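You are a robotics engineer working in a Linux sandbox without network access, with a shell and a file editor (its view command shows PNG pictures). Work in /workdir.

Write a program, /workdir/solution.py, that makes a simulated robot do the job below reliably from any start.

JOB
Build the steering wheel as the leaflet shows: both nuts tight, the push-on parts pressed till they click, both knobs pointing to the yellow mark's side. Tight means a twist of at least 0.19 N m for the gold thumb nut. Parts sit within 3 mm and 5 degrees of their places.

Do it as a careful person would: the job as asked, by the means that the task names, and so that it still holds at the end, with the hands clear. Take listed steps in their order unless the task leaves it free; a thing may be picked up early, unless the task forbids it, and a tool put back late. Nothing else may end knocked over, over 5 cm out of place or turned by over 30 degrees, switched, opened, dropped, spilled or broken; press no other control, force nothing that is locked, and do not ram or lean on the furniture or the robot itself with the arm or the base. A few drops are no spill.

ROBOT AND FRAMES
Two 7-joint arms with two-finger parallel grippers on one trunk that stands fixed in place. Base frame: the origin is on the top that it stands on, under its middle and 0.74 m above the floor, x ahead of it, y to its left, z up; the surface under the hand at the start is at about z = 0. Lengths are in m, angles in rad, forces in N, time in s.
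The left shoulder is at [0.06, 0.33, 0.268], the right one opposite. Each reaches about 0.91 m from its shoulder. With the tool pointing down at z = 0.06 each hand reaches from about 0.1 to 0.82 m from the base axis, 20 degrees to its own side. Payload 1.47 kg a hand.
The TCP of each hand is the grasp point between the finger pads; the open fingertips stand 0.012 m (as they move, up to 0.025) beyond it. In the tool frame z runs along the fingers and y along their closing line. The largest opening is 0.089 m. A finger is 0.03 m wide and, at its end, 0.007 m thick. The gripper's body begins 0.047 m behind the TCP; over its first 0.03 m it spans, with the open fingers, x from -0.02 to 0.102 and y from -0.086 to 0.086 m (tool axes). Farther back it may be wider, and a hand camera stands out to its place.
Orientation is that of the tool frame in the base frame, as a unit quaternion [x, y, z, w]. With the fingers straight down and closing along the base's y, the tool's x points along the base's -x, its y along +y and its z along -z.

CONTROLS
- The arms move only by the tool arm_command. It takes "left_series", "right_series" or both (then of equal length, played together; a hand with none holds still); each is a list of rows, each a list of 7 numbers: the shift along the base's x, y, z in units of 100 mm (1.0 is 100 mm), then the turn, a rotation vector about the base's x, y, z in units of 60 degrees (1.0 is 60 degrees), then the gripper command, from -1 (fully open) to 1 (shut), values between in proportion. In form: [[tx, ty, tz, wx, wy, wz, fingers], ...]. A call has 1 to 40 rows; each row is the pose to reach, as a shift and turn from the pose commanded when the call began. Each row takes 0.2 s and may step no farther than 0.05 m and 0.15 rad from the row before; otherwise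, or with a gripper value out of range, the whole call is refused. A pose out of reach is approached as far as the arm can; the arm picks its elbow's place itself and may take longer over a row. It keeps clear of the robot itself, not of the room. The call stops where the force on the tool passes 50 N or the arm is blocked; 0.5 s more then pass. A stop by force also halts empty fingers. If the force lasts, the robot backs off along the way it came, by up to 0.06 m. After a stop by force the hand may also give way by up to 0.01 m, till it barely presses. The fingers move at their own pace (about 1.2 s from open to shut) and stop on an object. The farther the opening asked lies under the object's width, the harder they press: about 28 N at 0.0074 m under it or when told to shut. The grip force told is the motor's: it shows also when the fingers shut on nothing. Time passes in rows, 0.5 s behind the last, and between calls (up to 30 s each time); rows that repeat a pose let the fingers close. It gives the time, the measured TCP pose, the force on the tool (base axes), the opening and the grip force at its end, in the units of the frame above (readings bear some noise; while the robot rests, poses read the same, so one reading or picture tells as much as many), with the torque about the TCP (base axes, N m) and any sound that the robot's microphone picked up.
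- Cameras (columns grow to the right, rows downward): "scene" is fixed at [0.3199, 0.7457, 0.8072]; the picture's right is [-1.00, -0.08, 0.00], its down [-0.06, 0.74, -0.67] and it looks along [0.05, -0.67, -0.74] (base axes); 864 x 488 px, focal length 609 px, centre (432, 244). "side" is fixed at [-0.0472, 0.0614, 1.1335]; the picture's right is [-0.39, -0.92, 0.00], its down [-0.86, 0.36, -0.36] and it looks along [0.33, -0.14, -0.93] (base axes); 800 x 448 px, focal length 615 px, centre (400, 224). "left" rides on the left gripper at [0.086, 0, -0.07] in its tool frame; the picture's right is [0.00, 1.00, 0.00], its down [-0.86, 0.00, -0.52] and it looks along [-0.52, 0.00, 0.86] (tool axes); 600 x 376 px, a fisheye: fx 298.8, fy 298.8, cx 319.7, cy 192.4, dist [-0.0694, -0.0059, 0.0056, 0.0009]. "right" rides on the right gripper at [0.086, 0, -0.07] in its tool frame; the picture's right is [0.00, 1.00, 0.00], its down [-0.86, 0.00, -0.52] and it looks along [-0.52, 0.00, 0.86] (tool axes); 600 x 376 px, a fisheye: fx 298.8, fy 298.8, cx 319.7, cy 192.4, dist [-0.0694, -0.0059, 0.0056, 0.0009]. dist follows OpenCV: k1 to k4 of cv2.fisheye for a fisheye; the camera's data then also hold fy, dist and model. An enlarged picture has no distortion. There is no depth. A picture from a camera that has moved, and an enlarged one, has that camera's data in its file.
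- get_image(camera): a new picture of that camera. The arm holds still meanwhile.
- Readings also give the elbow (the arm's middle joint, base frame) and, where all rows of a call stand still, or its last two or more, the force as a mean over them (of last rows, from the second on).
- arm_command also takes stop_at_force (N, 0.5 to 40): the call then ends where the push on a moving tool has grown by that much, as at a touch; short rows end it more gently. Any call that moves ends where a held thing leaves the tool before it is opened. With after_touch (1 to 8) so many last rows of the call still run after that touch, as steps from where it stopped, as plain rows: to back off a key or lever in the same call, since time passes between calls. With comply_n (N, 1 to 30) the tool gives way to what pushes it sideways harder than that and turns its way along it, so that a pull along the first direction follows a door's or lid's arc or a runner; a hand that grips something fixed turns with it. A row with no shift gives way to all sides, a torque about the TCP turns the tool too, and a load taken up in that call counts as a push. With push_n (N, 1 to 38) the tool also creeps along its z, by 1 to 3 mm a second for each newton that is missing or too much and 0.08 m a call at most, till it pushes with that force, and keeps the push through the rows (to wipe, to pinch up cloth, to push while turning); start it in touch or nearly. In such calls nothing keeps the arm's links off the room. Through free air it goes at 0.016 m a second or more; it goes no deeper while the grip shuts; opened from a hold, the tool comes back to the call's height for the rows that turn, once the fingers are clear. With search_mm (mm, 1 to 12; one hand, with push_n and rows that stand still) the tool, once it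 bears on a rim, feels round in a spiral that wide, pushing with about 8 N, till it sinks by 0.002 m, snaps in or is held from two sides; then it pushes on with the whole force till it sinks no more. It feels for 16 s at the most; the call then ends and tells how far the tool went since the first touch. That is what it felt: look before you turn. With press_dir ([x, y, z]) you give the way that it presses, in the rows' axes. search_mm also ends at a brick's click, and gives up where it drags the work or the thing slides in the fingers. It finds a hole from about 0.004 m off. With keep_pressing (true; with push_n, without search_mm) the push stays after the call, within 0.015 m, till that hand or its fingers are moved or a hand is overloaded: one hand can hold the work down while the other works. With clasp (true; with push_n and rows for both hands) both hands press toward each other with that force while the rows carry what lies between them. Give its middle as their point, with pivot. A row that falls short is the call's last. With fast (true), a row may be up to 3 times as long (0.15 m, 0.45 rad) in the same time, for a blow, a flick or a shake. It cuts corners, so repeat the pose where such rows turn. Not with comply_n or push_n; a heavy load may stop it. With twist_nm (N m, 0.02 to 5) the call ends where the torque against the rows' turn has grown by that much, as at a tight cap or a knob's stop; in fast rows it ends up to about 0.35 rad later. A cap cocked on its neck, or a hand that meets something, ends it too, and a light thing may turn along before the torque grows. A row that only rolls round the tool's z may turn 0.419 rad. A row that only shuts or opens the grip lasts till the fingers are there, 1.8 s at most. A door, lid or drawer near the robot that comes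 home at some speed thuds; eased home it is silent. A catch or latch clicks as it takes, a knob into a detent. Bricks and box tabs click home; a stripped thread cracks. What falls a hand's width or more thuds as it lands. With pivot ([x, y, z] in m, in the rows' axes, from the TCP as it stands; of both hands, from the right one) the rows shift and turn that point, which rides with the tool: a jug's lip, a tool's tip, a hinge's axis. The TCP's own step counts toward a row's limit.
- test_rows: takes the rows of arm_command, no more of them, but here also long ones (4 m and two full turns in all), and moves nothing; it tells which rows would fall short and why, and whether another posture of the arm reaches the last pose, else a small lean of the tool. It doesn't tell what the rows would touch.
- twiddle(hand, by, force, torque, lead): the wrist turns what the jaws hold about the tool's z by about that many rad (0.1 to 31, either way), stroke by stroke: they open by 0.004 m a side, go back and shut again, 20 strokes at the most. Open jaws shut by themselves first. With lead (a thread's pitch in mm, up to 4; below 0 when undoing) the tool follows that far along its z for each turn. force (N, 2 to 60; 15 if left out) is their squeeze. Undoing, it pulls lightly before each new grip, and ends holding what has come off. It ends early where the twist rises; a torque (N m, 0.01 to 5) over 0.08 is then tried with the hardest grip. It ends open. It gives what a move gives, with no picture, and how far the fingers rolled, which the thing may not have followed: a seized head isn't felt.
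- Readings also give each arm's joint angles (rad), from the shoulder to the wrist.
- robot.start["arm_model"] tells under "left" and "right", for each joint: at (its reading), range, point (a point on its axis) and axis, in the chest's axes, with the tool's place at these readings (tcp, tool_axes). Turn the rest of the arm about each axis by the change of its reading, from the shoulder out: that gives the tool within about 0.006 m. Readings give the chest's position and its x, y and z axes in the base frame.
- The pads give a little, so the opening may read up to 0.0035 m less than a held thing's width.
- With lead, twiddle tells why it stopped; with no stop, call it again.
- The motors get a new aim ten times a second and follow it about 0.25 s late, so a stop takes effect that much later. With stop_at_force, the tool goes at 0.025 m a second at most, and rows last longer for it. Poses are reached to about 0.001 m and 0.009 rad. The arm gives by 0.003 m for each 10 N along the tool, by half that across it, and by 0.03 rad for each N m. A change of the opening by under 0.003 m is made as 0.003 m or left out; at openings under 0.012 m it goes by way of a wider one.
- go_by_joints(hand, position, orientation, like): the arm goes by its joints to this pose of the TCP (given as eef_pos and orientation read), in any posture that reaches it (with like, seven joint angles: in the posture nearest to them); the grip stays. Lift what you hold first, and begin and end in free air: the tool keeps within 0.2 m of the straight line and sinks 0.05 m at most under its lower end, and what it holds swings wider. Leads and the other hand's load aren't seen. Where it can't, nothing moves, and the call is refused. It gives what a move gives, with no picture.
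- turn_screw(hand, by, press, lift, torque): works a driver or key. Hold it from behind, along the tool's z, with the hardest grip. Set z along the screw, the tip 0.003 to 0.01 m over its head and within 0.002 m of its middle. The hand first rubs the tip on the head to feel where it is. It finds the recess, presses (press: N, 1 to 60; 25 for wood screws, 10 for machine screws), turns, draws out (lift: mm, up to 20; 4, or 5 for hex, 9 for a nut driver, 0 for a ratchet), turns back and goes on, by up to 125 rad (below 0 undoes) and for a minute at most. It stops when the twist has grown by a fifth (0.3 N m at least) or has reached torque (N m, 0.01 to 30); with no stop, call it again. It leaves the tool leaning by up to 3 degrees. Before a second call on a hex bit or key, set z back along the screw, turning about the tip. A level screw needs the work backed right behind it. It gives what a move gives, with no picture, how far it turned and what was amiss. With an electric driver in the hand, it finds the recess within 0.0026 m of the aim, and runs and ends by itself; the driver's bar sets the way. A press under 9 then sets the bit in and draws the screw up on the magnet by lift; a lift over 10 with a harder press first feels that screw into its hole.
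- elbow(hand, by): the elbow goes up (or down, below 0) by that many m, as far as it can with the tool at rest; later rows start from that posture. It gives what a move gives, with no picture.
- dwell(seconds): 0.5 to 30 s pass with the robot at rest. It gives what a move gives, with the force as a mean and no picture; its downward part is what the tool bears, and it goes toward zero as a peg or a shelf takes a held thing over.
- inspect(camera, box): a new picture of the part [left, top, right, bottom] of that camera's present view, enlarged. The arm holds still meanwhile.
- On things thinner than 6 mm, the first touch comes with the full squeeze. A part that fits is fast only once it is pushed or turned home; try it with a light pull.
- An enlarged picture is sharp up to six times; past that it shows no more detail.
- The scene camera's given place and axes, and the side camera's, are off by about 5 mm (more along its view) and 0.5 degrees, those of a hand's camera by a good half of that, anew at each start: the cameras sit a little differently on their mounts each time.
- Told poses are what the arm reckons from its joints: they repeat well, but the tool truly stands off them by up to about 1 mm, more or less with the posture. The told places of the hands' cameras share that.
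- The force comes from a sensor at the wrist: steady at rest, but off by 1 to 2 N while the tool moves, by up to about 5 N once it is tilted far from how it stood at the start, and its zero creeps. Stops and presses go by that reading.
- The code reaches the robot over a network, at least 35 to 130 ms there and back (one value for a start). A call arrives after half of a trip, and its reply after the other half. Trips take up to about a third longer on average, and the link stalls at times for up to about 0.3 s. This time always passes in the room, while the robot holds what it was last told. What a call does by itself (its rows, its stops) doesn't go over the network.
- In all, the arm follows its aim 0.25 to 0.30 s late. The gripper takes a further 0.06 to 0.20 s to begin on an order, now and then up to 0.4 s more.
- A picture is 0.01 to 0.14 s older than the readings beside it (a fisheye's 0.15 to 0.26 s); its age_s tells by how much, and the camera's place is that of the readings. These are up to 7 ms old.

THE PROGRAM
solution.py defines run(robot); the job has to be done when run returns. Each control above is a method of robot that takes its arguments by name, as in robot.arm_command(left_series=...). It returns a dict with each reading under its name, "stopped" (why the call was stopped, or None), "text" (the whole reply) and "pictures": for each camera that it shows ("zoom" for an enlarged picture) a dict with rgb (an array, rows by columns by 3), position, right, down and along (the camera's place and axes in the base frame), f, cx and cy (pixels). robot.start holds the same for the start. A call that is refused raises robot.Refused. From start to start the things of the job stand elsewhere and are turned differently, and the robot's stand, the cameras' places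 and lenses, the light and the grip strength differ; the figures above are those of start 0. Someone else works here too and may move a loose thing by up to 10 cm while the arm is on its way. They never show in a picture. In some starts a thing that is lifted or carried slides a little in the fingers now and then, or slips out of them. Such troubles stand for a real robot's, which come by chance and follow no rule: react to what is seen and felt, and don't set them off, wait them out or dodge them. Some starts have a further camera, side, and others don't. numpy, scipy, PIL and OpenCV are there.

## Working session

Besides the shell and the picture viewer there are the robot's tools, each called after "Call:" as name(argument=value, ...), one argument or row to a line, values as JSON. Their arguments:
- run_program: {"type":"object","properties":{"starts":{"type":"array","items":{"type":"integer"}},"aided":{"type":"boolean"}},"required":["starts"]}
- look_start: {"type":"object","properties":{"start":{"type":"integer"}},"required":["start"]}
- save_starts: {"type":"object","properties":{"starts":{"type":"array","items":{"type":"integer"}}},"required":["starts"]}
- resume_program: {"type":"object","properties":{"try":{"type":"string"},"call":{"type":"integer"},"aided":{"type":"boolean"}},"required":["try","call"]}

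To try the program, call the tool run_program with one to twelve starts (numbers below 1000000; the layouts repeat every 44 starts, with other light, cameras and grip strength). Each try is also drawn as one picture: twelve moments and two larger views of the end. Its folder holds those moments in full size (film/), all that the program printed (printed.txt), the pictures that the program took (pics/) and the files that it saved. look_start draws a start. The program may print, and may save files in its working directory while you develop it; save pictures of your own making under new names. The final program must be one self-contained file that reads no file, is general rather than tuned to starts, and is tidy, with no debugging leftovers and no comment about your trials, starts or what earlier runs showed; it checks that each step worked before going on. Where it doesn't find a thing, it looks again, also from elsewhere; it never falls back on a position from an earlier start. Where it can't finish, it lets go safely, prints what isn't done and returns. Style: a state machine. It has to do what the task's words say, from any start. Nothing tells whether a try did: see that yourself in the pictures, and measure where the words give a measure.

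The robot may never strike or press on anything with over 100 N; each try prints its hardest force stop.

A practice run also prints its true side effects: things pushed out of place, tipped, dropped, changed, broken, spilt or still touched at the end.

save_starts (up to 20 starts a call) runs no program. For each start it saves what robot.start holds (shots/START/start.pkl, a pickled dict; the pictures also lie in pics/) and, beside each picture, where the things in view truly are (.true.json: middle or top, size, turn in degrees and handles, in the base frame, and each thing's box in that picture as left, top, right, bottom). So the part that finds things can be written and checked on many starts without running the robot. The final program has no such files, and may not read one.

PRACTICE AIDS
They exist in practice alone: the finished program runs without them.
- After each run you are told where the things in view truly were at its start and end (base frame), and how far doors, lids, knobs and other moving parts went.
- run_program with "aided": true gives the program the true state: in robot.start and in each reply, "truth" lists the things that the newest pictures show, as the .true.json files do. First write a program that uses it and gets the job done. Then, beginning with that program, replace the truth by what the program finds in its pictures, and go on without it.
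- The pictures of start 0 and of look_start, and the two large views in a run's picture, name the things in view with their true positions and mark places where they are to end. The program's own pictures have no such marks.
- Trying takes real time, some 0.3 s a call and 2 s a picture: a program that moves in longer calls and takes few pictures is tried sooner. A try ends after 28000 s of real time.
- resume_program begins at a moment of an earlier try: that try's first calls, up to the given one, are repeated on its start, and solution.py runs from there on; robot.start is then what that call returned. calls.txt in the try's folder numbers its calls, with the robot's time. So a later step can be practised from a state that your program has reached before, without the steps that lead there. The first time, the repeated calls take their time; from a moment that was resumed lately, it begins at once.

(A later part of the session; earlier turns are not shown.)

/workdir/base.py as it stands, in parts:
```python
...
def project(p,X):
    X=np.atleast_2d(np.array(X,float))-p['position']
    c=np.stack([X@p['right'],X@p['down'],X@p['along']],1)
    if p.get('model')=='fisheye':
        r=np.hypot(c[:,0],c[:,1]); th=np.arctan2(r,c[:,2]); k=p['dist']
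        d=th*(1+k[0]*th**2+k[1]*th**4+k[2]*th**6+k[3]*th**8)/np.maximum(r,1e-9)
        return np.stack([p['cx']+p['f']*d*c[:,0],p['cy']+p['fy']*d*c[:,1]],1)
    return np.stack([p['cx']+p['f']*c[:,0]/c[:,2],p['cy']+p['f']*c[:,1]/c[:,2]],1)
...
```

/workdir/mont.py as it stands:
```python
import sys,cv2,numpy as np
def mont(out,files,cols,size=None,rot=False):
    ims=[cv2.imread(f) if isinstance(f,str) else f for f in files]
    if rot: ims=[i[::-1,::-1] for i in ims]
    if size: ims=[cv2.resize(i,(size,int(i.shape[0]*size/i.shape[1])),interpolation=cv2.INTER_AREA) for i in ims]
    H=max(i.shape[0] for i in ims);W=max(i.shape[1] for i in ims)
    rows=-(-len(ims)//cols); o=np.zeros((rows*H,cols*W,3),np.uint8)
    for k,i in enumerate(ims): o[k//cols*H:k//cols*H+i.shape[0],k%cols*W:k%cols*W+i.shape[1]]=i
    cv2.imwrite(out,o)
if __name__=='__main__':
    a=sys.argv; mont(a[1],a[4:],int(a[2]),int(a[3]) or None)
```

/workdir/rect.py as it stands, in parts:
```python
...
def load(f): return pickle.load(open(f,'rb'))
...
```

```bash
cd /workdir && ls runs/021_start0 | head -50 && cut -c1-220 runs/021_start0/log.txt | head -150
```

```text
_.pkl
_.png
calls.txt
film
film.png
g180_0.pkl
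g180_0.png
g180_20.pkl
g180_20.png
g180_40.pkl
g180_40.png
g180_65.pkl
g180_65.png
g180_88.pkl
g180_88.png
g90_20.pkl
g90_20.png
g90_88.pkl
g90_88.png
log.txt
pics
printed.txt
solution.py
w180.pkl
w180.png
w90.pkl
w90.png
park t=5.9 l [0.3201, 0.3298, 0.3595] [ -0.2   0.1 -60. ] e [ 0.1 -0.2 -0.5] F [0.1, -0.2, 0.1] M [0.04, 0.01, 0.01] gap 0.0888 0.2 q7 2.072
   dt 5.9 dq 4.54 [ 0.   -0.73  0.    2.28 -0.    1.6   2.09] [-0.042, -0.73, 0.024, 2.278, 0.019, 1.595, 2.072]
park t=11.7 r [0.3203, -0.3299, 0.3601] [ 0.   0.1 60. ] e [0.3 0.1 0.1] F [0.3, -0.3, 0.2] M [0.04, 0.04, 0.01] gap 0.0888 0.1 q7 2.066
   dt 5.8 dq 4.48 [-0.   -0.73  0.    2.28  0.    1.59  2.09] [-0.054, -0.73, 0.033, 2.278, 0.021, 1.595, 2.066]
gj t=17.8 l [0.36, 0.1394, 0.1595] [  0.4  -0.2 180. ] e [ 0.  -0.6 -0.5] F [0.2, -0.1, 0.4] M [0.0, 0.03, -0.01] gap 0.0888 0.1 q7 0.555
   dt 2.5 dq 1.52 [ 0.56 -0.3   0.    2.55  0.    0.89  0.56] [0.525, -0.291, 0.038, 2.548, 0.014, 0.888, 0.555]
gj t=20.0 r [0.3603, -0.1803, 0.1698] [ 39.2 -38.8  83.6] e [ 0.3 -0.3 -0.2] F [0.4, -0.3, -0.7] M [0.13, 0.01, 0.0] gap 0.0888 0.1 q7 0.885
   dt 2.2 dq 1.18 [-0.03 -0.34  0.    2.73  1.03  1.1   0.88] [-0.023, -0.344, -0.009, 2.728, 1.025, 1.101, 0.885]
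move t=20.8 l [0.36, 0.1402, 0.16] [  -0.4   -0.2 -179.9] e [0.  0.2 0. ] F [0.1, 0.1, 0.1] M [-0.02, 0.01, 0.01] gap 0.0888 0.1 q7 0.552
grip t=22.8 l [0.36, 0.1402, 0.16] [  -0.4   -0.2 -179.9] e [0.  0.2 0. ] F [-0.1, 0.1, 0.3] M [-0.01, -0.02, 0.0] gap 0.0 20.5 q7 0.552
grip t=25.1 l [0.36, 0.1402, 0.16] [  -0.4   -0.2 -179.9] e [0.  0.2 0. ] F [-0.1, 0.0, 0.2] M [0.0, -0.02, 0.0] gap 0.02 0.1 q7 0.552
grip t=27.4 l [0.36, 0.1402, 0.16] [  -0.4   -0.2 -179.9] e [0.  0.2 0. ] F [0.1, 0.2, 0.2] M [-0.03, 0.01, 0.0] gap 0.04 0.1 q7 0.552
grip t=29.9 l [0.36, 0.1402, 0.16] [  -0.4   -0.2 -179.9] e [0.  0.2 0. ] F [-0.1, 0.1, 0.1] M [-0.02, -0.03, 0.0] gap 0.0648 0.1 q7 0.552
grip t=32.4 l [0.36, 0.1402, 0.16] [  -0.4   -0.2 -179.9] e [0.  0.2 0. ] F [-0.1, 0.0, -0.1] M [0.0, -0.02, 0.0] gap 0.0888 0.0 q7 0.552
move t=37.7 l [0.36, 0.1402, 0.1597] [ 0.1 -0.1 90.2] e [ 0.   0.2 -0.3] F [0.2, 0.1, 0.3] M [-0.02, 0.02, 0.0] gap 0.0888 0.1 q7 -0.956
grip t=38.5 l [0.3601, 0.1401, 0.1597] [ 0.1 -0.1 90.2] e [ 0.1  0.1 -0.3] F [0.1, 0.1, 0.2] M [-0.01, 0.01, 0.0] gap 0.0888 0.1 q7 -0.955
grip t=41.4 l [0.3601, 0.1401, 0.1596] [ 0.1 -0.1 90.2] e [ 0.1  0.1 -0.4] F [0.2, 0.1, 0.4] M [-0.02, 0.02, 0.0] gap 0.02 0.0 q7 -0.955
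park t=47.8 l [0.3203, 0.3301, 0.3604] [  0.1   0.  -59.7] e [0.3 0.1 0.4] F [0.0, 0.0, -0.1] M [0.0, 0.0, 0.0] gap 0.02 0.1 q7 2.079
   dt 4.3 dq 3.03 [ 0.   -0.73  0.    2.28 -0.    1.6   2.09] [-0.042, -0.731, 0.026, 2.278, 0.016, 1.593, 2.079]
park t=49.9 r [0.3201, -0.3303, 0.3602] [ 0.  -0.2 59.9] e [ 0.1 -0.3  0.2] F [0.1, 0.3, 0.2] M [-0.03, 0.04, 0.0] gap 0.0888 0.1 q7 2.073
   dt 2.1 dq 1.19 [-0.   -0.73  0.    2.28  0.    1.59  2.09] [-0.038, -0.733, 0.023, 2.279, 0.016, 1.592, 2.073]
grip t=51.7 r [0.3203, -0.3301, 0.3602] [ 0.  -0.1 60. ] e [ 0.3 -0.1  0.2] F [0.2, 0.1, 0.2] M [0.0, 0.05, 0.0] gap 0.0308 0.0 q7 2.073
reach -80 0.094 180 0 m -1.32 right hand would fall short: row 1 (row 1: the arm would meet the robot's body; short by 0.178 m and 0.279 rad; no clear posture reaches the last pose from here; it does with the tool turned
reach -80 0.094 180 -10 m -0.71 right hand would fall short: row 1 (row 1: the arm would meet the robot's body; short by 0.107 m and 0.175 rad; no clear posture reaches the last pose from here; it does with the tool turn
reach -80 0.094 180 -20 m -1.16 right hand would fall short: row 1 (row 1: the arm would meet the robot's body; short by 0.102 m and 0.192 rad; another posture of the arm reaches the last pose)
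reach -80 0.094 180 -30 m 0.10 right hand would fall short: row 1 (row 1: the arm would meet the robot's body; short by 0.098 m and 0.209 rad; another posture of the arm reaches the last pose)
reach -80 0.094 0 0 m -1.32 right hand would fall short: row 1 (row 1: the arm would meet the robot's body; short by 0.247 m and 1.344 rad; no clear posture reaches the last pose from here)
reach -80 0.094 0 15 m -1.01 right hand would fall short: row 1 (row 1: the arm would meet the robot's body; short by 0.225 m and 1.222 rad; no clear posture reaches the last pose from here; it does with the tool turned 
reach -80 0.094 0 30 m -0.05 right hand would fall short: row 1 (row 1: the arm would meet the robot's body; short by 0.172 m and 0.96 rad; no clear posture reaches the last pose from here; it does with the tool turned b
reach -80 0.094 0 45 m -0.07 right hand would fall short: row 1 (row 1: joint 7 at its end (1 is at the shoulder); short by 0.013 m and 0.07 rad; another posture of the arm reaches the last pose)
reach -80 0.094 0 60 m -0.08 every row is in reach
reach -80 0.094 90 0 m -1.32 right hand would fall short: row 1 (row 1: the arm would meet the robot's body; short by 0.156 m and 0.332 rad; no clear posture reaches the last pose from here)
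reach -80 0.11 180 0 m -1.27 right hand would fall short: row 1 (row 1: the arm would meet the robot's body; short by 0.143 m and 0.244 rad; no clear posture reaches the last pose from here; it does with the tool turned 
reach -80 0.11 180 -10 m -0.91 right hand would fall short: row 1 (row 1: joint 2, 4 at its end (1 is at the shoulder); short by 0.072 m and 0.122 rad; another posture of the arm reaches the last pose)
reach -80 0.11 180 -20 m -1.23 every row is in reach
reach -80 0.11 180 -30 m 0.16 every row is in reach
reach -80 0.11 0 0 m -1.27 right hand would fall short: row 1 (row 1: the arm would meet the robot's body; short by 0.245 m and 1.326 rad; no clear posture reaches the last pose from here)
reach -80 0.11 0 15 m -1.11 right hand would fall short: row 1 (row 1: the arm would meet the robot's body; short by 0.221 m and 1.204 rad; no clear posture reaches the last pose from here; it does with the tool turned b
reach -80 0.11 0 30 m -0.05 right hand would fall short: row 1 (row 1: the arm would meet the robot's body; short by 0.115 m and 0.628 rad; another posture of the arm reaches the last pose)
reach -80 0.11 0 45 m -0.07 every row is in reach
reach -80 0.11 0 60 m -0.07 every row is in reach
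reach -80 0.11 90 0 m -0.43 right hand would fall short: row 1 (row 1: the arm would meet the robot's body; short by 0.149 m and 0.314 rad; no clear posture reaches the last pose from here; it does with the tool turned b
reach -80 0.13 180 0 m -2.56 right hand would fall short: row 1 (row 1: joint 2, 4 at its end (1 is at the shoulder); short by 0.113 m and 0.192 rad; another posture of the arm reaches the last pose)
reach -80 0.13 180 -10 m -1.06 every row is in reach
reach -80 0.13 180 -20 m -1.30 every row is in reach
reach -80 0.13 180 -30 m 0.22 every row is in reach
reach -80 0.13 0 0 m -2.59 right hand would fall short: row 1 (row 1: the arm would meet the robot's body; short by 0.241 m and 1.292 rad; no clear posture reaches the last pose from here; it does with the tool turned by
reach -80 0.13 0 15 m -1.20 right hand would fall short: row 1 (row 1: the arm would meet the robot's body; short by 0.194 m and 1.047 rad; no clear posture reaches the last pose from here; it does with the tool turned b
reach -80 0.13 0 30 m -0.05 every row is in reach
reach -80 0.13 0 45 m -0.06 every row is in reach
reach -80 0.13 0 60 m -0.07 every row is in reach
reach -80 0.13 90 0 m -2.55 right hand would fall short: row 1 (row 1: the arm would meet the robot's body; short by 0.13 m and 0.262 rad; no clear posture reaches the last pose from here; it does with the tool turned by
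reach -80 0.16 180 0 m -0.77 right hand would fall short: row 1 (row 1: joint 2, 4 at its end (1 is at the shoulder); short by 0.084 m and 0.122 rad; another posture of the arm reaches the last pose)
reach -80 0.16 180 -10 m -1.21 every row is in reach
reach -80 0.16 180 -20 m -1.39 every row is in reach
reach -80 0.16 180 -30 m 0.33 every row is in reach
reach -80 0.16 0 0 m -1.82 right hand would fall short: row 1 (row 1: the arm would meet the robot's body; short by 0.208 m and 1.1 rad; no clear posture reaches the last pose from here; it does with the tool turned by [
reach -80 0.16 0 15 m -1.31 right hand would fall short: row 1 (row 1: the arm would meet the robot's body; short by 0.094 m and 0.506 rad; another posture of the arm reaches the last pose)
reach -80 0.16 0 30 m -0.04 every row is in reach
reach -80 0.16 0 45 m -0.06 every row is in reach
reach -80 0.16 0 60 m -0.07 every row is in reach
reach -80 0.16 90 0 m -0.77 right hand would fall short: row 1 (row 1: joint 2, 4 at its end (1 is at the shoulder); short by 0.084 m and 0.175 rad; another posture of the arm reaches the last pose)
reach -80 0.19 180 0 m -1.57 every row is in reach
reach -80 0.19 180 -10 m -1.31 every row is in reach
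reach -80 0.19 180 -20 m 0.26 every row is in reach
reach -80 0.19 180 -30 m 0.43 every row is in reach
reach -80 0.19 0 0 m -1.58 right hand would fall short: row 1 (row 1: the arm would meet the robot's body; short by 0.14 m and 0.733 rad; another posture of the arm reaches the last pose)
reach -80 0.19 0 15 m -0.01 every row is in reach
reach -80 0.19 0 30 m -0.04 every row is in reach
reach -80 0.19 0 45 m -0.05 every row is in reach
reach -80 0.19 0 60 m -0.06 every row is in reach
reach -80 0.19 90 0 m -1.57 every row is in reach
reach -80 0.22 180 0 m -1.42 every row is in reach
reach -80 0.22 180 -10 m -1.40 every row is in reach
reach -80 0.22 180 -20 m 0.37 every row is in reach
reach -80 0.22 180 -30 m 0.53 every row is in reach
reach -80 0.22 0 0 m -1.42 every row is in reach
reach -80 0.22 0 15 m -0.01 every row is in reach
reach -80 0.22 0 30 m -0.04 every row is in reach
reach -80 0.22 0 45 m -0.05 every row is in reach
reach -80 0.22 0 60 m -0.06 every row is in reach
reach -80 0.22 90 0 m -1.42 every row is in reach
reach 0 0.094 180 0 m -0.40 right hand would fall short: row 1 (row 1: joint 2, 4 at its end (1 is at the shoulder); short by 0.09 m and 0.506 rad; no clear posture reaches the last pose from here)
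reach 0 0.094 180 -10 m -0.25 right hand would fall short: row 1 (row 1: joint 2, 4 at its end (1 is at the shoulder); short by 0.041 m and 0.227 rad; no clear posture reaches the last pose from here; it does with the to
reach 0 0.094 180 -20 m -0.06 every row is in reach
reach 0 0.094 180 -30 m 0.10 every row is in reach
reach 0 0.094 0 0 m -0.40 right hand would fall short: row 1 (row 1: the arm would meet the robot's body; short by 0.131 m and 0.314 rad; no clear posture reaches the last pose from here)
reach 0 0.094 0 15 m -0.15 right hand would fall short: row 1 (row 1: the arm would meet the robot's body; short by 0.105 m and 0.262 rad; no clear posture reaches the last pose from here)
reach 0 0.094 0 30 m -0.05 right hand would fall short: row 1 (row 1: the arm would meet the robot's body; short by 0.055 m and 0.157 rad; no clear posture reaches the last pose from here; it does with the tool turned by
reach 0 0.094 0 45 m -0.07 every row is in reach
reach 0 0.094 0 60 m -0.08 every row is in reach
reach 0 0.094 90 0 m -0.33 right hand would fall short: row 1 (row 1: the arm would meet the robot's body; short by 0.102 m and 0.157 rad; no clear posture reaches the last pose from here)
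reach 0 0.11 180 0 m -0.41 right hand would fall short: row 1 (row 1: joint 2, 4 at its end (1 is at the shoulder); short by 0.078 m and 0.436 rad; no clear posture reaches the last pose from here; it does with the tool 
reach 0 0.11 180 -10 m -0.18 right hand would fall short: row 1 (row 1: joint 2, 4 at its end (1 is at the shoulder); short by 0.018 m and 0.105 rad; another posture of the arm reaches the last pose)
reach 0 0.11 180 -20 m -0.00 every row is in reach
reach 0 0.11 180 -30 m 0.16 every row is in reach
reach 0 0.11 0 0 m -0.41 right hand would fall short: row 1 (row 1: the arm would meet the robot's body; short by 0.119 m and 0.297 rad; no clear posture reaches the last pose from here)
reach 0 0.11 0 15 m -0.09 right hand would fall short: row 1 (row 1: the arm would meet the robot's body; short by 0.086 m and 0.227 rad; no clear posture reaches the last pose from here; it does with the tool turned by 
reach 0 0.11 0 30 m -0.05 right hand would fall short: row 1 (row 1: the arm would meet the robot's body; short by 0.015 m and 0.052 rad; no clear posture reaches the last pose from here; it does with the tool turned by 
reach 0 0.11 0 45 m -0.07 every row is in reach
reach 0 0.11 0 60 m -0.07 every row is in reach
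reach 0 0.11 90 0 m -0.34 right hand would fall short: row 1 (row 1: joint 2, 4 at its end (1 is at the shoulder); short by 0.078 m and 0.122 rad; no clear posture reaches the last pose from here)
reach 0 0.13 180 0 m -0.35 right hand would fall short: row 1 (row 1: joint 2, 4 at its end (1 is at the shoulder); short by 0.061 m and 0.349 rad; another posture of the arm reaches the last pose)
reach 0 0.13 180 -10 m -0.11 every row is in reach
reach 0 0.13 180 -20 m 0.06 every row is in reach
reach 0 0.13 180 -30 m 0.22 every row is in reach
reach 0 0.13 0 0 m -0.35 right hand would fall short: row 1 (row 1: the arm would meet the robot's body; short by 0.101 m and 0.262 rad; no clear posture reaches the last pose from here; it does with the tool turned by [
reach 0 0.13 0 15 m -0.02 right hand would fall short: row 1 (row 1: the arm would meet the robot's body; short by 0.054 m and 0.14 rad; no clear posture reaches the last pose from here; it does with the tool turned by [
reach 0 0.13 0 30 m -0.05 every row is in reach
reach 0 0.13 0 45 m -0.06 every row is in reach
reach 0 0.13 0 60 m -0.07 every row is in reach
reach 0 0.13 90 0 m -0.35 right hand would fall short: row 1 (row 1: joint 2, 4 at its end (1 is at the shoulder); short by 0.061 m and 0.087 rad; no clear posture reaches the last pose from here; it does with the tool t
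reach 0 0.16 180 0 m -0.18 right hand would fall short: row 1 (row 1: the arm would meet the robot's body; short by 0.032 m and 0.192 rad; another posture of the arm reaches the last pose)
reach 0 0.16 180 -10 m -0.00 every row is in reach
reach 0 0.16 180 -20 m 0.16 every row is in reach
reach 0 0.16 180 -30 m 0.33 every row is in reach
reach 0 0.16 0 0 m -0.18 right hand would fall short: row 1 (row 1: the arm would meet the robot's body; short by 0.075 m and 0.192 rad; no clear posture reaches the last pose from here; it does with the tool turned by [
reach 0 0.16 0 15 m -0.01 every row is in reach
reach 0 0.16 0 30 m -0.04 every row is in reach
reach 0 0.16 0 45 m -0.06 every row is in reach
reach 0 0.16 0 60 m -0.07 every row is in reach
reach 0 0.16 90 0 m -0.18 right hand would fall short: row 1 (row 1: joint 4 at its end (1 is at the shoulder); short by 0.033 m and 0.052 rad; another posture of the arm reaches the last pose)
reach 0 0.19 180 0 m -0.07 every row is in reach
reach 0 0.19 180 -10 m 0.10 every row is in reach
reach 0 0.19 180 -20 m 0.27 every row is in reach
reach 0 0.19 180 -30 m 0.43 every row is in reach
reach 0 0.19 0 0 m -0.07 right hand would fall short: row 1 (row 1: the arm would meet the robot's body; short by 0.041 m and 0.105 rad; another posture of the arm reaches the last pose)
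reach 0 0.19 0 15 m -0.01 every row is in reach
reach 0 0.19 0 30 m -0.04 every row is in reach
reach 0 0.19 0 45 m -0.05 every row is in reach
reach 0 0.19 0 60 m -0.06 every row is in reach
reach 0 0.19 90 0 m -0.07 every row is in reach
reach 0 0.22 180 0 m 0.04 every row is in reach
reach 0 0.22 180 -10 m 0.20 every row is in reach
reach 0 0.22 180 -20 m 0.37 every row is in reach
reach 0 0.22 180 -30 m 0.53 every row is in reach
reach 0 0.22 0 0 m 0.03 every row is in reach
reach 0 0.22 0 15 m -0.01 every row is in reach
reach 0 0.22 0 30 m -0.04 every row is in reach
reach 0 0.22 0 45 m -0.05 every row is in reach
reach 0 0.22 0 60 m -0.06 every row is in reach
reach 0 0.22 90 0 m 0.04 every row is in reach
reach 60 0.094 180 0 m -0.36 right hand would fall short: row 1 (row 1: the arm would meet the robot's body; short by 0.133 m and 1.03 rad; no clear posture reaches the last pose from here; it does with the tool turned b
reach 60 0.094 180 -10 m -0.71 right hand would fall short: row 1 (row 1: the arm would meet the robot's body; short by 0.059 m and 0.454 rad; no clear posture reaches the last pose from here; it does with the tool turne
reach 60 0.094 180 -20 m -0.06 every row is in reach
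reach 60 0.094 180 -30 m 0.10 every row is in reach
reach 60 0.094 0 0 m -0.44 right hand would fall short: row 1 (row 1: the arm would meet the robot's body; short by 0.135 m and 0.052 rad; no clear posture reaches the last pose from here)
reach 60 0.094 0 15 m -1.01 right hand would fall short: row 1 (row 1: the arm would meet the robot's body; short by 0.121 m and 0.087 rad; no clear posture reaches the last pose from here; it does with the tool turned b
reach 60 0.094 0 30 m -0.05 right hand would fall short: row 1 (row 1: the arm would meet the robot's body; short by 0.1 m and 0.14 rad; no clear posture reaches the last pose from here; it does with the tool turned by [
reach 60 0.094 0 45 m -0.07 every row is in reach
```

```bash
cd /workdir && python mont.py v/g.png 3 500 runs/021_start0/g180_0.png runs/021_start0/g180_40.png runs/021_start0/g180_88.png runs/021_start0/g90_20.png runs/021_start0/w180.png runs/021_start0/w90.png; tail -n +150 runs/021_start0/log.txt | grep -v '^reach' | cut -c1-200 | head -30; grep '^reach' runs/021_start0/log.txt | awk '{k=$2" "$4" "$5; ok=($8=="every")?"Y":(index($0,"another posture")?"a":"-"); m[k]=m[k]" "ok} END{for(k in m) print k,m[k]}' | sort -n -k1,1 -k2,2 -k3,3
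```

```text
-80 0 0  - - - - a Y
-80 0 15  - - - a Y Y
-80 0 30  - a Y Y Y Y
-80 0 45  a Y Y Y Y Y
-80 0 60  Y Y Y Y Y Y
-80 90 0  - - - a Y Y
-80 180 -30  a Y Y Y Y Y
-80 180 -20  a Y Y Y Y Y
-80 180 -10  - a Y Y Y Y
-80 180 0  - - a a Y Y
0 0 0  - - - - a Y
0 0 15  - - - Y Y Y
0 0 30  - - Y Y Y Y
0 0 45  Y Y Y Y Y Y
0 0 60  Y Y Y Y Y Y
0 90 0  - - - a Y Y
0 180 -30  Y Y Y Y Y Y
0 180 -20  Y Y Y Y Y Y
0 180 -10  - a Y Y Y Y
0 180 0  - - a a Y Y
60 0 0  - - - - a Y
60 0 15  - - - Y Y Y
60 0 30  - a Y Y Y Y
60 0 45  Y Y Y Y Y Y
60 0 60  Y Y Y Y Y Y
60 90 0  - - - a Y Y
60 180 -30  Y Y Y Y Y Y
60 180 -20  Y Y Y Y Y Y
60 180 -10  - a Y Y Y Y
60 180 0  - - a a Y Y
```

View /workdir/v/g.png

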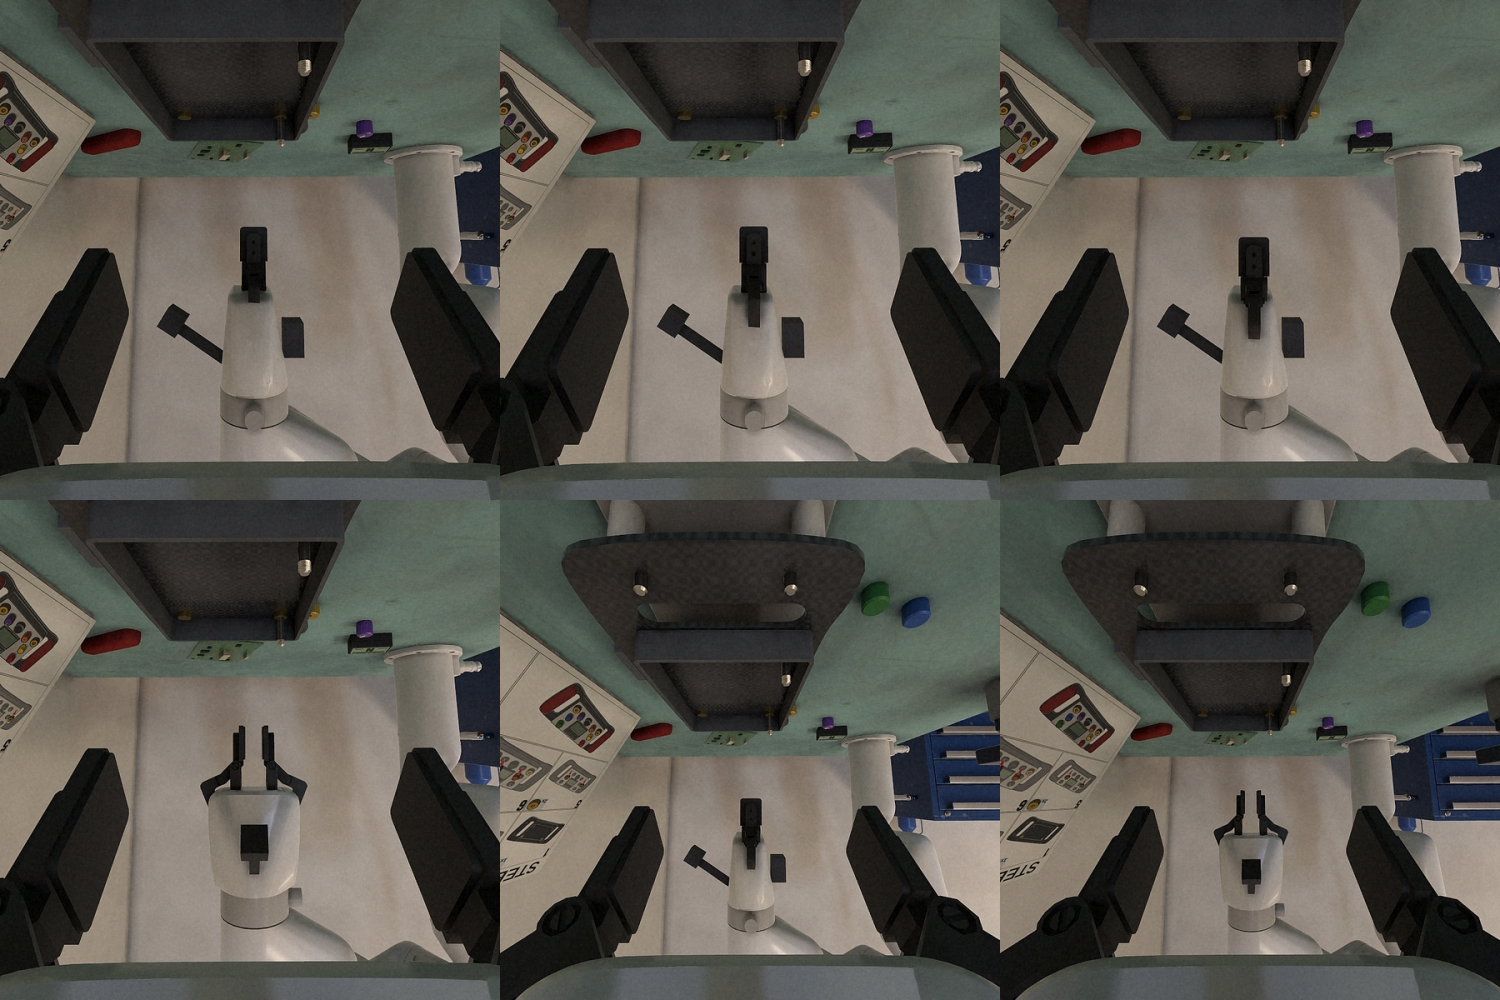

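```bash
cd /workdir && cat > m_grip.py <<'E'
import pickle,numpy as np,cv2
exec(open('base.py').read().split('class B')[0])
out=[]
for n in ['g180_40','g90_20','g90_88']:
    p=pickle.load(open(f'runs/021_start0/{n}.pkl','rb'))
    xs=np.arange(-130,130,0.4); zs=np.arange(230,-40,-0.4)
    X,Z=np.meshgrid(xs,zs); P=np.stack([0.36+X*1e-3,0*X+0.14,0.16+Z*1e-3],-1)
    uv=project(p,P.reshape(-1,3)).reshape(*X.shape,2).astype(np.float32)
    im=cv2.remap(p['rgb'],uv[...,0],uv[...,1],cv2.INTER_CUBIC)[...,::-1].copy()
    im=np.clip((im/255.)**0.6*255,0,255).astype(np.uint8)
    for x in range(-120,121,20):
        u=int((x+130)/0.4); cv2.line(im,(u,0),(u,im.shape[0]),(0,255,255),1) if x%100==0 else cv2.line(im,(u,0),(u,15),(0,255,255),1); cv2.putText(im,str(x),(u-12,28),0,0.35,(0,0,255))
        for z in range(-20,230,20): cv2.circle(im,(u,int((230-z)/0.4)),1,(0,255,255),-1)
    for z in range(-20,230,20): cv2.putText(im,str(z),(0,int((230-z)/0.4)+4),0,0.35,(0,0,255))
    out.append(im)
cv2.imwrite('v/g2.png',np.hstack(out))
E
python m_grip.py; cut -c1-250 runs/021_start33/log.txt | grep -v '^   ' | awk 'NR%1==0' | grep -E 'push|touch|search|snap|thud' | cut -c1-330 | head -40
```

```text
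touch t=19.0 l [0.4159, 0.3201, 0.0269] [ -0.1  -0.1 -89. ] e [-0.1  0.2 -0.5] F [0.2, -0.4, 0.3] M [0.07, 0.02, 0.01] gap 0.0301 0.0 q7 1.614
touch t=32.1 l [0.3835, 0.0801, 0.1003] [ 0.1  0.3 90.1] e [-0.8  0.1  8.9] F [-0.3, -0.4, -0.2] M [0.08, -0.01, 0.0] gap 0.0121 28.0 q7 -0.916 stopped in row 6 (left hand): the force on the tool changed by as much as was asked; the commanded pose no
push5 t=45.1 l [0.3834, 0.0788, 0.0766] [ 0.5  0.3 90.2] e [ -0.1  -1.3 -23.7] F [0.2, 0.2, 0.8] M [-0.1, 0.0, 0.02] gap 0.0121 27.9 q7 -0.902 the left tool went since the first touch: [-0.0003, -0.0013, -0.0005] stopped in row 2 (left hand): it sank
touch t=57.3 l [0.2497, -0.0175, 0.0336] [  0.2   0.1 -11. ] e [-0.3 -0.5 -0.4] F [0.0, -0.5, 0.3] M [0.07, 0.0, 0.01] gap 0.0704 0.2 q7 -2.248
touch t=70.6 l [0.2537, -0.0203, 0.0336] [  0.2  -0.1 -11.1] e [-0.3 -0.3 -0.4] F [0.4, -0.4, 0.3] M [0.06, 0.05, 0.01] gap 0.0704 0.0 q7 -2.267
touch t=83.4 l [0.2624, -0.016, 0.0339] [  0.   -0.2 -11.8] e [ 0.4  0.  -0.1] F [0.2, -0.3, 0.2] M [0.04, 0.02, 0.01] gap 0.0701 0.0 q7 -2.297
touch t=97.4 l [0.3917, 0.0796, 0.0945] [  0.    0.2 179.9] e [-0.6 -0.4 10.5] F [0.0, -0.3, -0.2] M [0.05, 0.03, 0.02] gap 0.058 27.4 q7 0.642 stopped in row 5 (left hand): the force on the tool changed by as much as was asked; the commanded pose no
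push8 t=104.2 l [0.391, 0.0812, 0.0871] [  0.2   0.9 179.1] e [-0.7  1.6 -7.4] F [-0.5, -0.8, 1.0] M [0.03, 0.03, 0.03] gap 0.058 27.8 q7 0.614 the left tool went since the first touch: [-0.0008, 0.0013, 0.0003] stopped in row 2 (left hand): it sank 
push15 t=105.4 l [0.3918, 0.0808, 0.0867] [  0.2   0.7 179.1] e [ 0.8 -0.4 -0.4] F [-5.8, 2.1, 15.3] M [0.17, 0.2, 0.08] gap 0.058 27.1 q7 0.618
push22 t=106.5 l [0.3913, 0.0805, 0.0857] [  0.2   0.5 179.1] e [-0.5 -0.3 -1. ] F [-8.2, 3.3, 20.1] M [0.33, 0.24, 0.1] gap 0.058 27.7 q7 0.621 heard: snap
touch t=121.0 l [0.4373, 0.5132, 0.0279] [-0.1  0.  -6.8] e [ 0.3  0.2 -0.5] F [0.2, -0.3, 0.6] M [0.04, 0.03, 0.01] gap 0.045 0.1 q7 2.552
touch t=135.9 l [0.3803, 0.1974, 0.0809] [  -0.2    0.4 -179.8] e [ 0.  -0.1  8.5] F [0.1, -0.2, -0.1] M [0.03, 0.02, 0.01] gap 0.0288 28.4 q7 0.29 stopped in row 5 (left hand): the force on the tool changed by as much as was asked; the commanded pos
push8 t=143.0 l [0.381, 0.1968, 0.0757] [ -0.4  -0.5 178.9] e [ 0.7 -0.6 -5.2] F [0.2, 0.8, 0.7] M [0.03, 0.05, 0.02] gap 0.0288 28.4 q7 0.29 the left tool went since the first touch: [0.0003, -0.0008, 0.0002] stopped in row 2 (left hand): it sank an
push15 t=144.2 l [0.3814, 0.1967, 0.0754] [ -0.2  -0.7 178.9] e [ 0.4 -0.1 -0.3] F [-6.7, 3.2, 16.8] M [0.02, 0.22, 0.01] gap 0.0288 28.0 q7 0.293
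push22 t=145.4 l [0.3815, 0.1967, 0.0753] [  0.   -0.7 178.9] e [ 0.1  0.  -0.1] F [-9.2, 3.9, 22.5] M [0.09, 0.31, 0.02] gap 0.0288 27.3 q7 0.295
push30 t=146.6 l [0.3816, 0.1971, 0.0742] [  0.2  -0.7 178.7] e [ 0.1  0.4 -1.1] F [-12.1, 6.3, 28.9] M [0.09, 0.37, 0.0] gap 0.0288 28.0 q7 0.295 heard: snap
touch t=165.5 r [0.3185, -0.2782, 0.0279] [  -0.   -0. -115.] e [ 0.4 -0.1  0. ] F [-0.1, -0.1, 0.6] M [0.02, 0.0, 0.0] gap 0.0397 0.0 q7 -0.929
touch t=175.8 r [0.347, 0.0802, 0.1025] [ -0.1   0.1 -90. ] e [-0.3  0.2 10.6] F [0.0, 0.1, -0.6] M [-0.02, 0.04, -0.01] gap 0.026 27.7 q7 -0.508 stopped in row 5 (right hand): the force on the tool changed by as much as was asked; the commanded pose
push5 t=189.0 r [0.3442, 0.0795, 0.0942] [ -0.8  -0.6 -89.7] e [-2.8 -0.7 -8.3] F [0.3, -0.1, 1.7] M [0.05, 0.04, -0.09] gap 0.026 28.0 q7 -0.49 the right tool went since the first touch: [-0.003, -0.0012, -0.0073] stopped in row 2 (right hand): it s
```

View /workdir/v/g2.png

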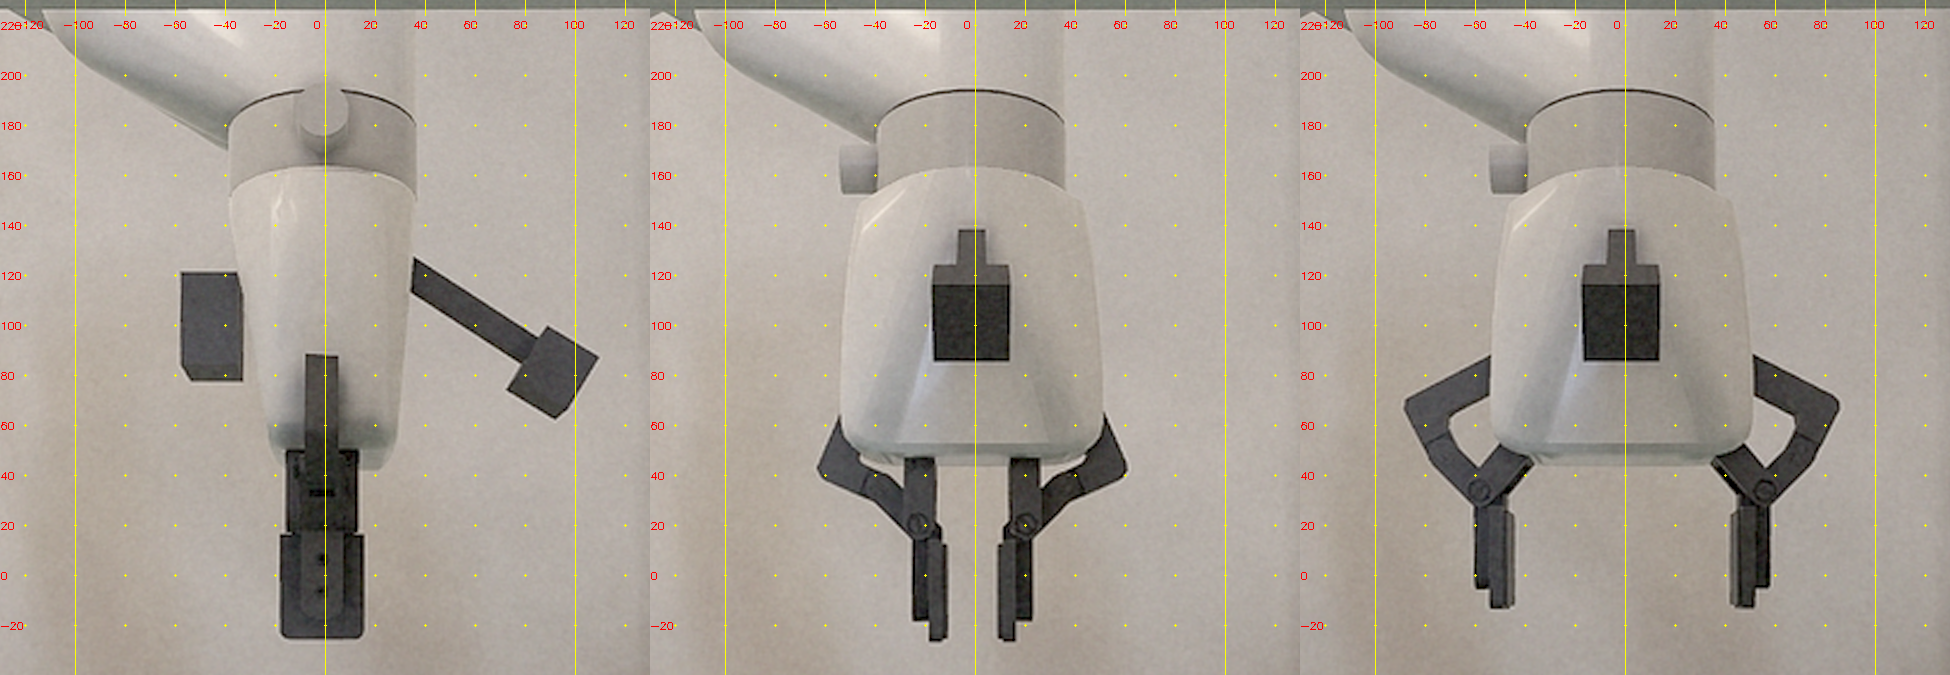

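```bash
cd /workdir && ls runs/021_start33/*.png runs/021_start24/*.png runs/021_start26/*.png | tr '\n' ' '; sed -n '/^def run/,$p' runs/021_start33/solution.py | head -90
```

```text
runs/021_start24/_.png runs/021_start24/fac44a.png runs/021_start24/fac44d.png runs/021_start24/film.png runs/021_start24/nut105a.png runs/021_start24/nut105b.png runs/021_start24/nut105c0.png runs/021_start24/nut105c1.png runs/021_start24/nut105d.png runs/021_start24/pur268a.png runs/021_start24/pur268b.png runs/021_start24/pur268d.png runs/021_start24/yel73a.png runs/021_start24/yel73b.png runs/021_start24/yel73d.png runs/021_start26/_.png runs/021_start26/fac40a.png runs/021_start26/fac40d.png runs/021_start26/film.png runs/021_start26/gre279a.png runs/021_start26/gre279b.png runs/021_start26/gre279d.png runs/021_start26/gri318a.png runs/021_start26/gri318b.png runs/021_start26/gri318d.png runs/021_start26/nut64a.png runs/021_start26/nut64b.png runs/021_start26/nut64c0.png runs/021_start26/nut64c1.png runs/021_start26/nut64d.png runs/021_start26/ora234a.png runs/021_start26/ora234b.png runs/021_start26/ora234d.png runs/021_start33/_.png runs/021_start33/boa29a.png runs/021_start33/boa29d.png runs/021_start33/dis94a.png runs/021_start33/dis94b.png runs/021_start33/dis94d.png runs/021_start33/fac173a.png runs/021_start33/fac173d.png runs/021_start33/film.png runs/021_start33/gri133a.png runs/021_start33/gri133b.png runs/021_start33/gri133d.png def run(robot):
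    b=B(robot); b.K={h:Kin(robot.start,h) for h in b.g}; b.things={}
    park(b,'left'); park(b,'right')
    seen={}
    for c in robot.start['pictures']:
        b.pic(c,'_'); b.move('left',n=1,quiet=True)
        for t in b.last['truth']+robot.start['truth']: seen[t['name'],tuple(t['centre'])]=t
    for n in('board','display','face','nut','orange','purple','green button','yellow','grip','wheel'): b.things[n]=[t for t in seen.values() if n in t['name']]
    W0[:2]=np.array(b.things['wheel'][0]['centre'][:2])-[0.0017,0]; bc=b.things['board'][0]['centre']
    if abs(bc[0]-0.413)<.002:
        gj(b,'left',[0.36,0.14,0.16],down(np.radians(180))); gj(b,'right',[0.36,-0.18,0.17],down(np.radians(90),np.radians(-50)))
        for yaw in(180,90):
            b.move('left',None,down(np.radians(yaw)))
            for gap in(0,0.02,0.04,0.065,0.0888) if yaw==180 else(0.0888,0.02):
                b.grip('left',gap); b.see('right',b.pos('left')+[0,0,0.07],150,f'g{yaw}_{int(gap*1e3)}'); 
            b.see('right',b.pos('left')+[0,0,0.17],188,f'w{yaw}')
        park(b,'left'); park(b,'right'); h='right'; b.grip(h,0.03); res=[]
        p0,R0=b.cmd[h]
        for az in(-80,0,60):
          for d in(0.094,0.11,0.13,0.16,0.19,0.22):
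            for rel,leans in((180,(0,-10,-20,-30)),(0,(0,15,30,45,60)),(90,(0,))):
              for lean in leans:
                P=np.array([0.06+d*np.cos(np.radians(az)),-0.33+d*np.sin(np.radians(az)),0.002+0.015*abs(np.sin(np.radians(lean)))]); p,R=tip(az+rel+(8 if rel==0 else 0),lean,P,0.0243)
                t=robot.test_rows(right_series=[[float(x) for x in(*((p-p0)*10),*(Rot.from_matrix(R@R0.T).as_rotvec()/(np.pi/3)),b.g[h])]])['text']
                q,ok,m=b.K[h].ik(p,R); b.p('reach',az,d,rel,lean,'m %.2f'%m,t[:200].replace('\n',' '))
        return
    if abs(bc[0]-0.17)<.01:
        for a in(('face','face'),('nut','nut',(66,-40),np.array([.25,-.09])),('orange','knob',(35,-33)),('green button','cap',(58,36))): assemble(b,'right',*a)
        park(b,'right'); assemble(b,'left','grip','grip',(-117.5,0),np.array([.41,.14]))
    elif abs(bc[0]-0.42)<.005:
        for a in(('board','board'),('display','display'),('grip','grip',(-117.5,0),np.array([.44,.51]))): assemble(b,'left',*a)
        park(b,'left'); assemble(b,'right','face','face')
    else:
        assemble(b,'right','face','face'); assemble(b,'right','yellow','cap',(58,0)); assemble(b,'right','nut','nut',(-66,-40),np.array([.23,.07])); park(b,'right'); assemble(b,'left','purple','knob',(35,-33))
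```

```bash
cd /workdir && cut -c1-330 runs/021_start24/log.txt | grep -vE '^   (dt|elbow)' | grep -E 'push|touch|search|snap|thud|stopped|truth|twid' | sed 's/\[ */[/g; s/  */ /g' | cut -c1-300 | head -60
```

```text
touch t=24.8 r [0.2938, -0.2845, 0.0275] [-0.3 -0.2 -168.1] e [-0.1 -0.2 -0.4] F [0.1, 0.1, 0.3] M [0.0, 0.01, 0.0] gap 0.0396 0.0 q7 -0.014
 truth aluminium face plate [0.253, -0.18, 0.008] 10.0 0 [0.0, 0.016]
touch t=36.7 r [0.2586, -0.2123, 0.0279] [-0.2 -0. -169.9] e [-0.1 0.2 0. ] F [0.2, -0.2, -0.1] M [0.03, 0.03, 0.01] gap 0.04 0.0 q7 0.351
 truth [0.381, 0.031, 0.088] -90.0 0 [0.08, 0.096]
touch t=47.1 r [0.3479, 0.0303, 0.1028] [0. 0. 90.3] e [0.6 0.3 10.9] F [-0.2, -0.2, 0.2] M [0.0, 0.06, 0.02] gap 0.026 27.9 q7 2.555 stopped in row 5 (right hand): the force on the tool changed by as much as was asked; the commanded pose now lies on the row's line, as far along as the tool got
 truth [0.382, 0.031, 0.083] -90.0 0 [0.075, 0.091]
push5 t=52.5 r [0.3445, 0.0301, 0.0938] [-0.3 0.1 90.2] e [-3.4 -0.2 -9. ] F [0.1, -0.3, 0.7] M [-0.07, 0.09, 0.0] gap 0.026 27.7 q7 2.58 the right tool went since the first touch: [-0.0035, 0.0, -0.009] stopped in row 2 (right hand): it sank and bears again, or is held from two sides; the commanded
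 truth [0.378, 0.031, 0.074] -90.0 0 [0.066, 0.082]
 truth [0.378, 0.031, 0.074] -90.0 0 [0.066, 0.082]
touch t=64.5 r [0.2992, -0.3726, 0.0281] [0.1 -0.1 119.7] e [0.2 0.4 -0.3] F [0.0, 0.0, 0.5] M [0.0, 0.01, 0.01] gap 0.04 0.0 q7 0.866
 truth [0.381, -0.028, 0.089] 87.0 0 [0.083, 0.096]
touch t=76.1 r [0.38, -0.0283, 0.1051] [0.2 -0. -180. ] e [-0.3 -0.3 10.7] F [0.1, 0.1, 0.6] M [0.0, 0.0, 0.0] gap 0.0188 27.8 q7 0.792 stopped in row 5 (right hand): the force on the tool changed by as much as was asked; the commanded pose now lies on the row's line, as far along as the tool got
 truth [0.381, -0.028, 0.084] 87.0 0 [0.077, 0.09]
push8 t=81.6 r [0.3753, -0.0268, 0.0989] [0.5 -0.7 -179.8] e [-4.7 1.5 -6.2] F [0.3, -0.6, 0.9] M [0.0, 0.02, 0.0] gap 0.0188 28.2 q7 0.819 the right tool went since the first touch: [-0.0052, 0.0013, -0.0061] stopped in row 2 (right hand): it sank and bears again, or is held from two sides; the com
 truth [0.376, -0.027, 0.078] 87.0 0 [0.071, 0.084]
push15 t=82.8 r [0.3759, -0.0262, 0.0987] [0.5 -0.5 -179.8] e [0.6 0.6 -0.2] F [-5.1, -5.3, 17.3] M [-0.1, 0.16, 0.0] gap 0.0188 27.5 q7 0.819
 truth [0.377, -0.027, 0.078] 87.0 0 [0.071, 0.084]
push22 t=84.0 r [0.3761, -0.0262, 0.0983] [0.7 -0.7 -179.8] e [0.2 0. -0.4] F [-7.1, -7.4, 23.0] M [-0.16, 0.18, 0.01] gap 0.0188 28.1 q7 0.822
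 truth [0.377, -0.027, 0.078] 87.0 0 [0.071, 0.084]
push30 t=85.2 r [0.3774, -0.0259, 0.0955] [0.9 -0.9 -179.9] e [1.3 0.3 -2.8] F [-6.9, -8.9, 26.7] M [-0.28, 0.15, 0.01] gap 0.0188 27.5 q7 0.829
 truth [0.378, -0.026, 0.078] 87.0 0 [0.071, 0.084]
push38 t=86.3 r [0.3782, -0.026, 0.0958] [1.3 -0.9 -179.9] e [0.8 -0.1 0.3] F [-0.2, -0.5, 1.2] M [-0.03, 0.01, 0.0] gap 0.0188 27.4 q7 0.831 stops so far: 1, the hardest at 50 N stopped in row 3 (right hand): the force on the tool passed its limit at 50 N (the readings are from after the stop); the
 truth [0.378, -0.026, 0.078] 87.0 0 [0.071, 0.084]
 truth [0.378, -0.026, 0.078] 87.0 0 [0.071, 0.084]
touch t=99.1 r [0.2264, 0.0649, 0.0321] [0.1 -0.1 -90.2] e [-0.6 -0.1 -0.3] F [0.1, 0.2, 0.3] M [-0.03, 0.01, 0.02] gap 0.04 0.1 q7 -0.311 stops so far: 1, the hardest at 50 N
 truth [0.341, 0.096, 0.087] 84.0 0 [0.08, 0.095]
touch t=107.8 r [0.3405, 0.0966, 0.1079] [0.1 -0.1 -90.2] e [0.2 0.6 11.5] F [-0.2, -0.1, 0.7] M [0.01, -0.02, 0.01] gap 0.0224 28.4 q7 -0.524 stops so far: 1, the hardest at 50 N stopped in row 5 (right hand): the force on the tool changed by as much as was asked; the commanded pose now lies on the
 truth [0.341, 0.097, 0.083] 85.0 0 [0.075, 0.09]
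push5 t=116.7 r [0.3344, 0.0943, 0.1064] [0.5 0.6 -90.3] e [-6.1 -2.3 -1.5] F [-0.1, 0.8, 0.6] M [0.01, 0.01, 0.01] gap 0.0232 27.9 q7 -0.525 the right tool went since the first touch: [-0.0061, -0.0021, -0.0014] stops so far: 1, the hardest at 50 N stopped in row 2 (right hand): it sank and bears a
 truth [0.335, 0.094, 0.081] 106.0 0 [0.074, 0.089]
twiddle t=181.4 r [0.3342, 0.0931, 0.1028] [0.6 -0.9 79.2] e [-0.2 -1.2 -3.6] F [-0.1, 0.0, 0.1] M [-0.01, -0.01, 0.02] gap 0.0352 0.0 q7 2.754 stops so far: 1, the hardest at 50 N fingers rolled: 19.024 strokes: 7
 truth [0.335, 0.094, 0.078] 93.0 0 [0.071, 0.086]
twiddle t=241.1 r [0.3342, 0.0936, 0.1005] [0.8 -0.9 101.3] e [0. 0.5 -2.3] F [-0.1, -0.1, 0.1] M [0.01, -0.01, 0.01] gap 0.0352 0.1 q7 2.388 stops so far: 1, the hardest at 50 N fingers rolled: 12.113 strokes: 6 stopped: the twist at the wrist rose to the torque asked for
 truth [0.335, 0.094, 0.077] 101.0 0 [0.069, 0.084]
 truth [0.335, 0.094, 0.077] 101.0 0 [0.069, 0.084]
touch t=257.9 l [0.3126, 0.348, 0.0301] [0. 0.2 149.1] e [-0.4 0. -0.3] F [0.0, 0.3, 0.2] M [-0.05, 0.0, 0.01] gap 0.0404 0.1 q7 -0.606 stops so far: 1, the hardest at 50 N
 truth [0.348, -0.005, 0.091] -98.0 0 [0.082, 0.1]
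touch t=270.8 l [0.3473, -0.0056, 0.1066] [-0.3 -0.1 90.2] e [-0. -0.6 10.2] F [-0.6, -0.4, 0.3] M [-0.01, -0.03, 0.0] gap 0.0196 27.9 q7 -0.67 stops so far: 1, the hardest at 50 N stopped in row 5 (left hand): the force on the tool changed by as much as was asked; the commanded pose now lies on the
 truth [0.347, -0.006, 0.085] -98.0 0 [0.076, 0.094]
push8 t=282.2 l [0.346, -0.0068, 0.1029] [0.1 -0.1 90.6] e [-1.3 -1.2 -3.7] F [-0.3, 0.6, 0.7] M [-0.04, 0.0, 0.0] gap 0.0196 28.5 q7 -0.654 the left tool went since the first touch: [-0.0015, -0.0008, -0.0036] stops so far: 1, the hardest at 50 N stopped in row 2 (left hand): it sank and bears agai
 truth [0.346, -0.007, 0.081] -98.0 1 [0.072, 0.091]
push15 t=283.4 l [0.3465, -0.0069, 0.1025] [0.1 -0.1 90.6] e [0.5 -0.1 -0.4] F [-4.8, 6.2, 15.1] M [0.1, 0.13, 0.0] gap 0.0196 27.8 q7 -0.653 stops so far: 1, the hardest at 50 N
 truth [0.346, -0.007, 0.081] -98.0 1 [0.072, 0.09]
push22 t=284.6 l [0.3464, -0.0066, 0.1015] [0.3 -0.3 90.6] e [-0.1 0.3 -1. ] F [-8.2, 8.9, 21.2] M [0.19, 0.12, 0.01] gap 0.0196 27.8 q7 -0.649 heard: snap stops so far: 1, the hardest at 50 N
 truth [0.346, -0.007, 0.08] -98.0 0 [0.071, 0.089]
 truth [0.346, -0.007, 0.08] -98.0 0 [0.071, 0.089]
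```

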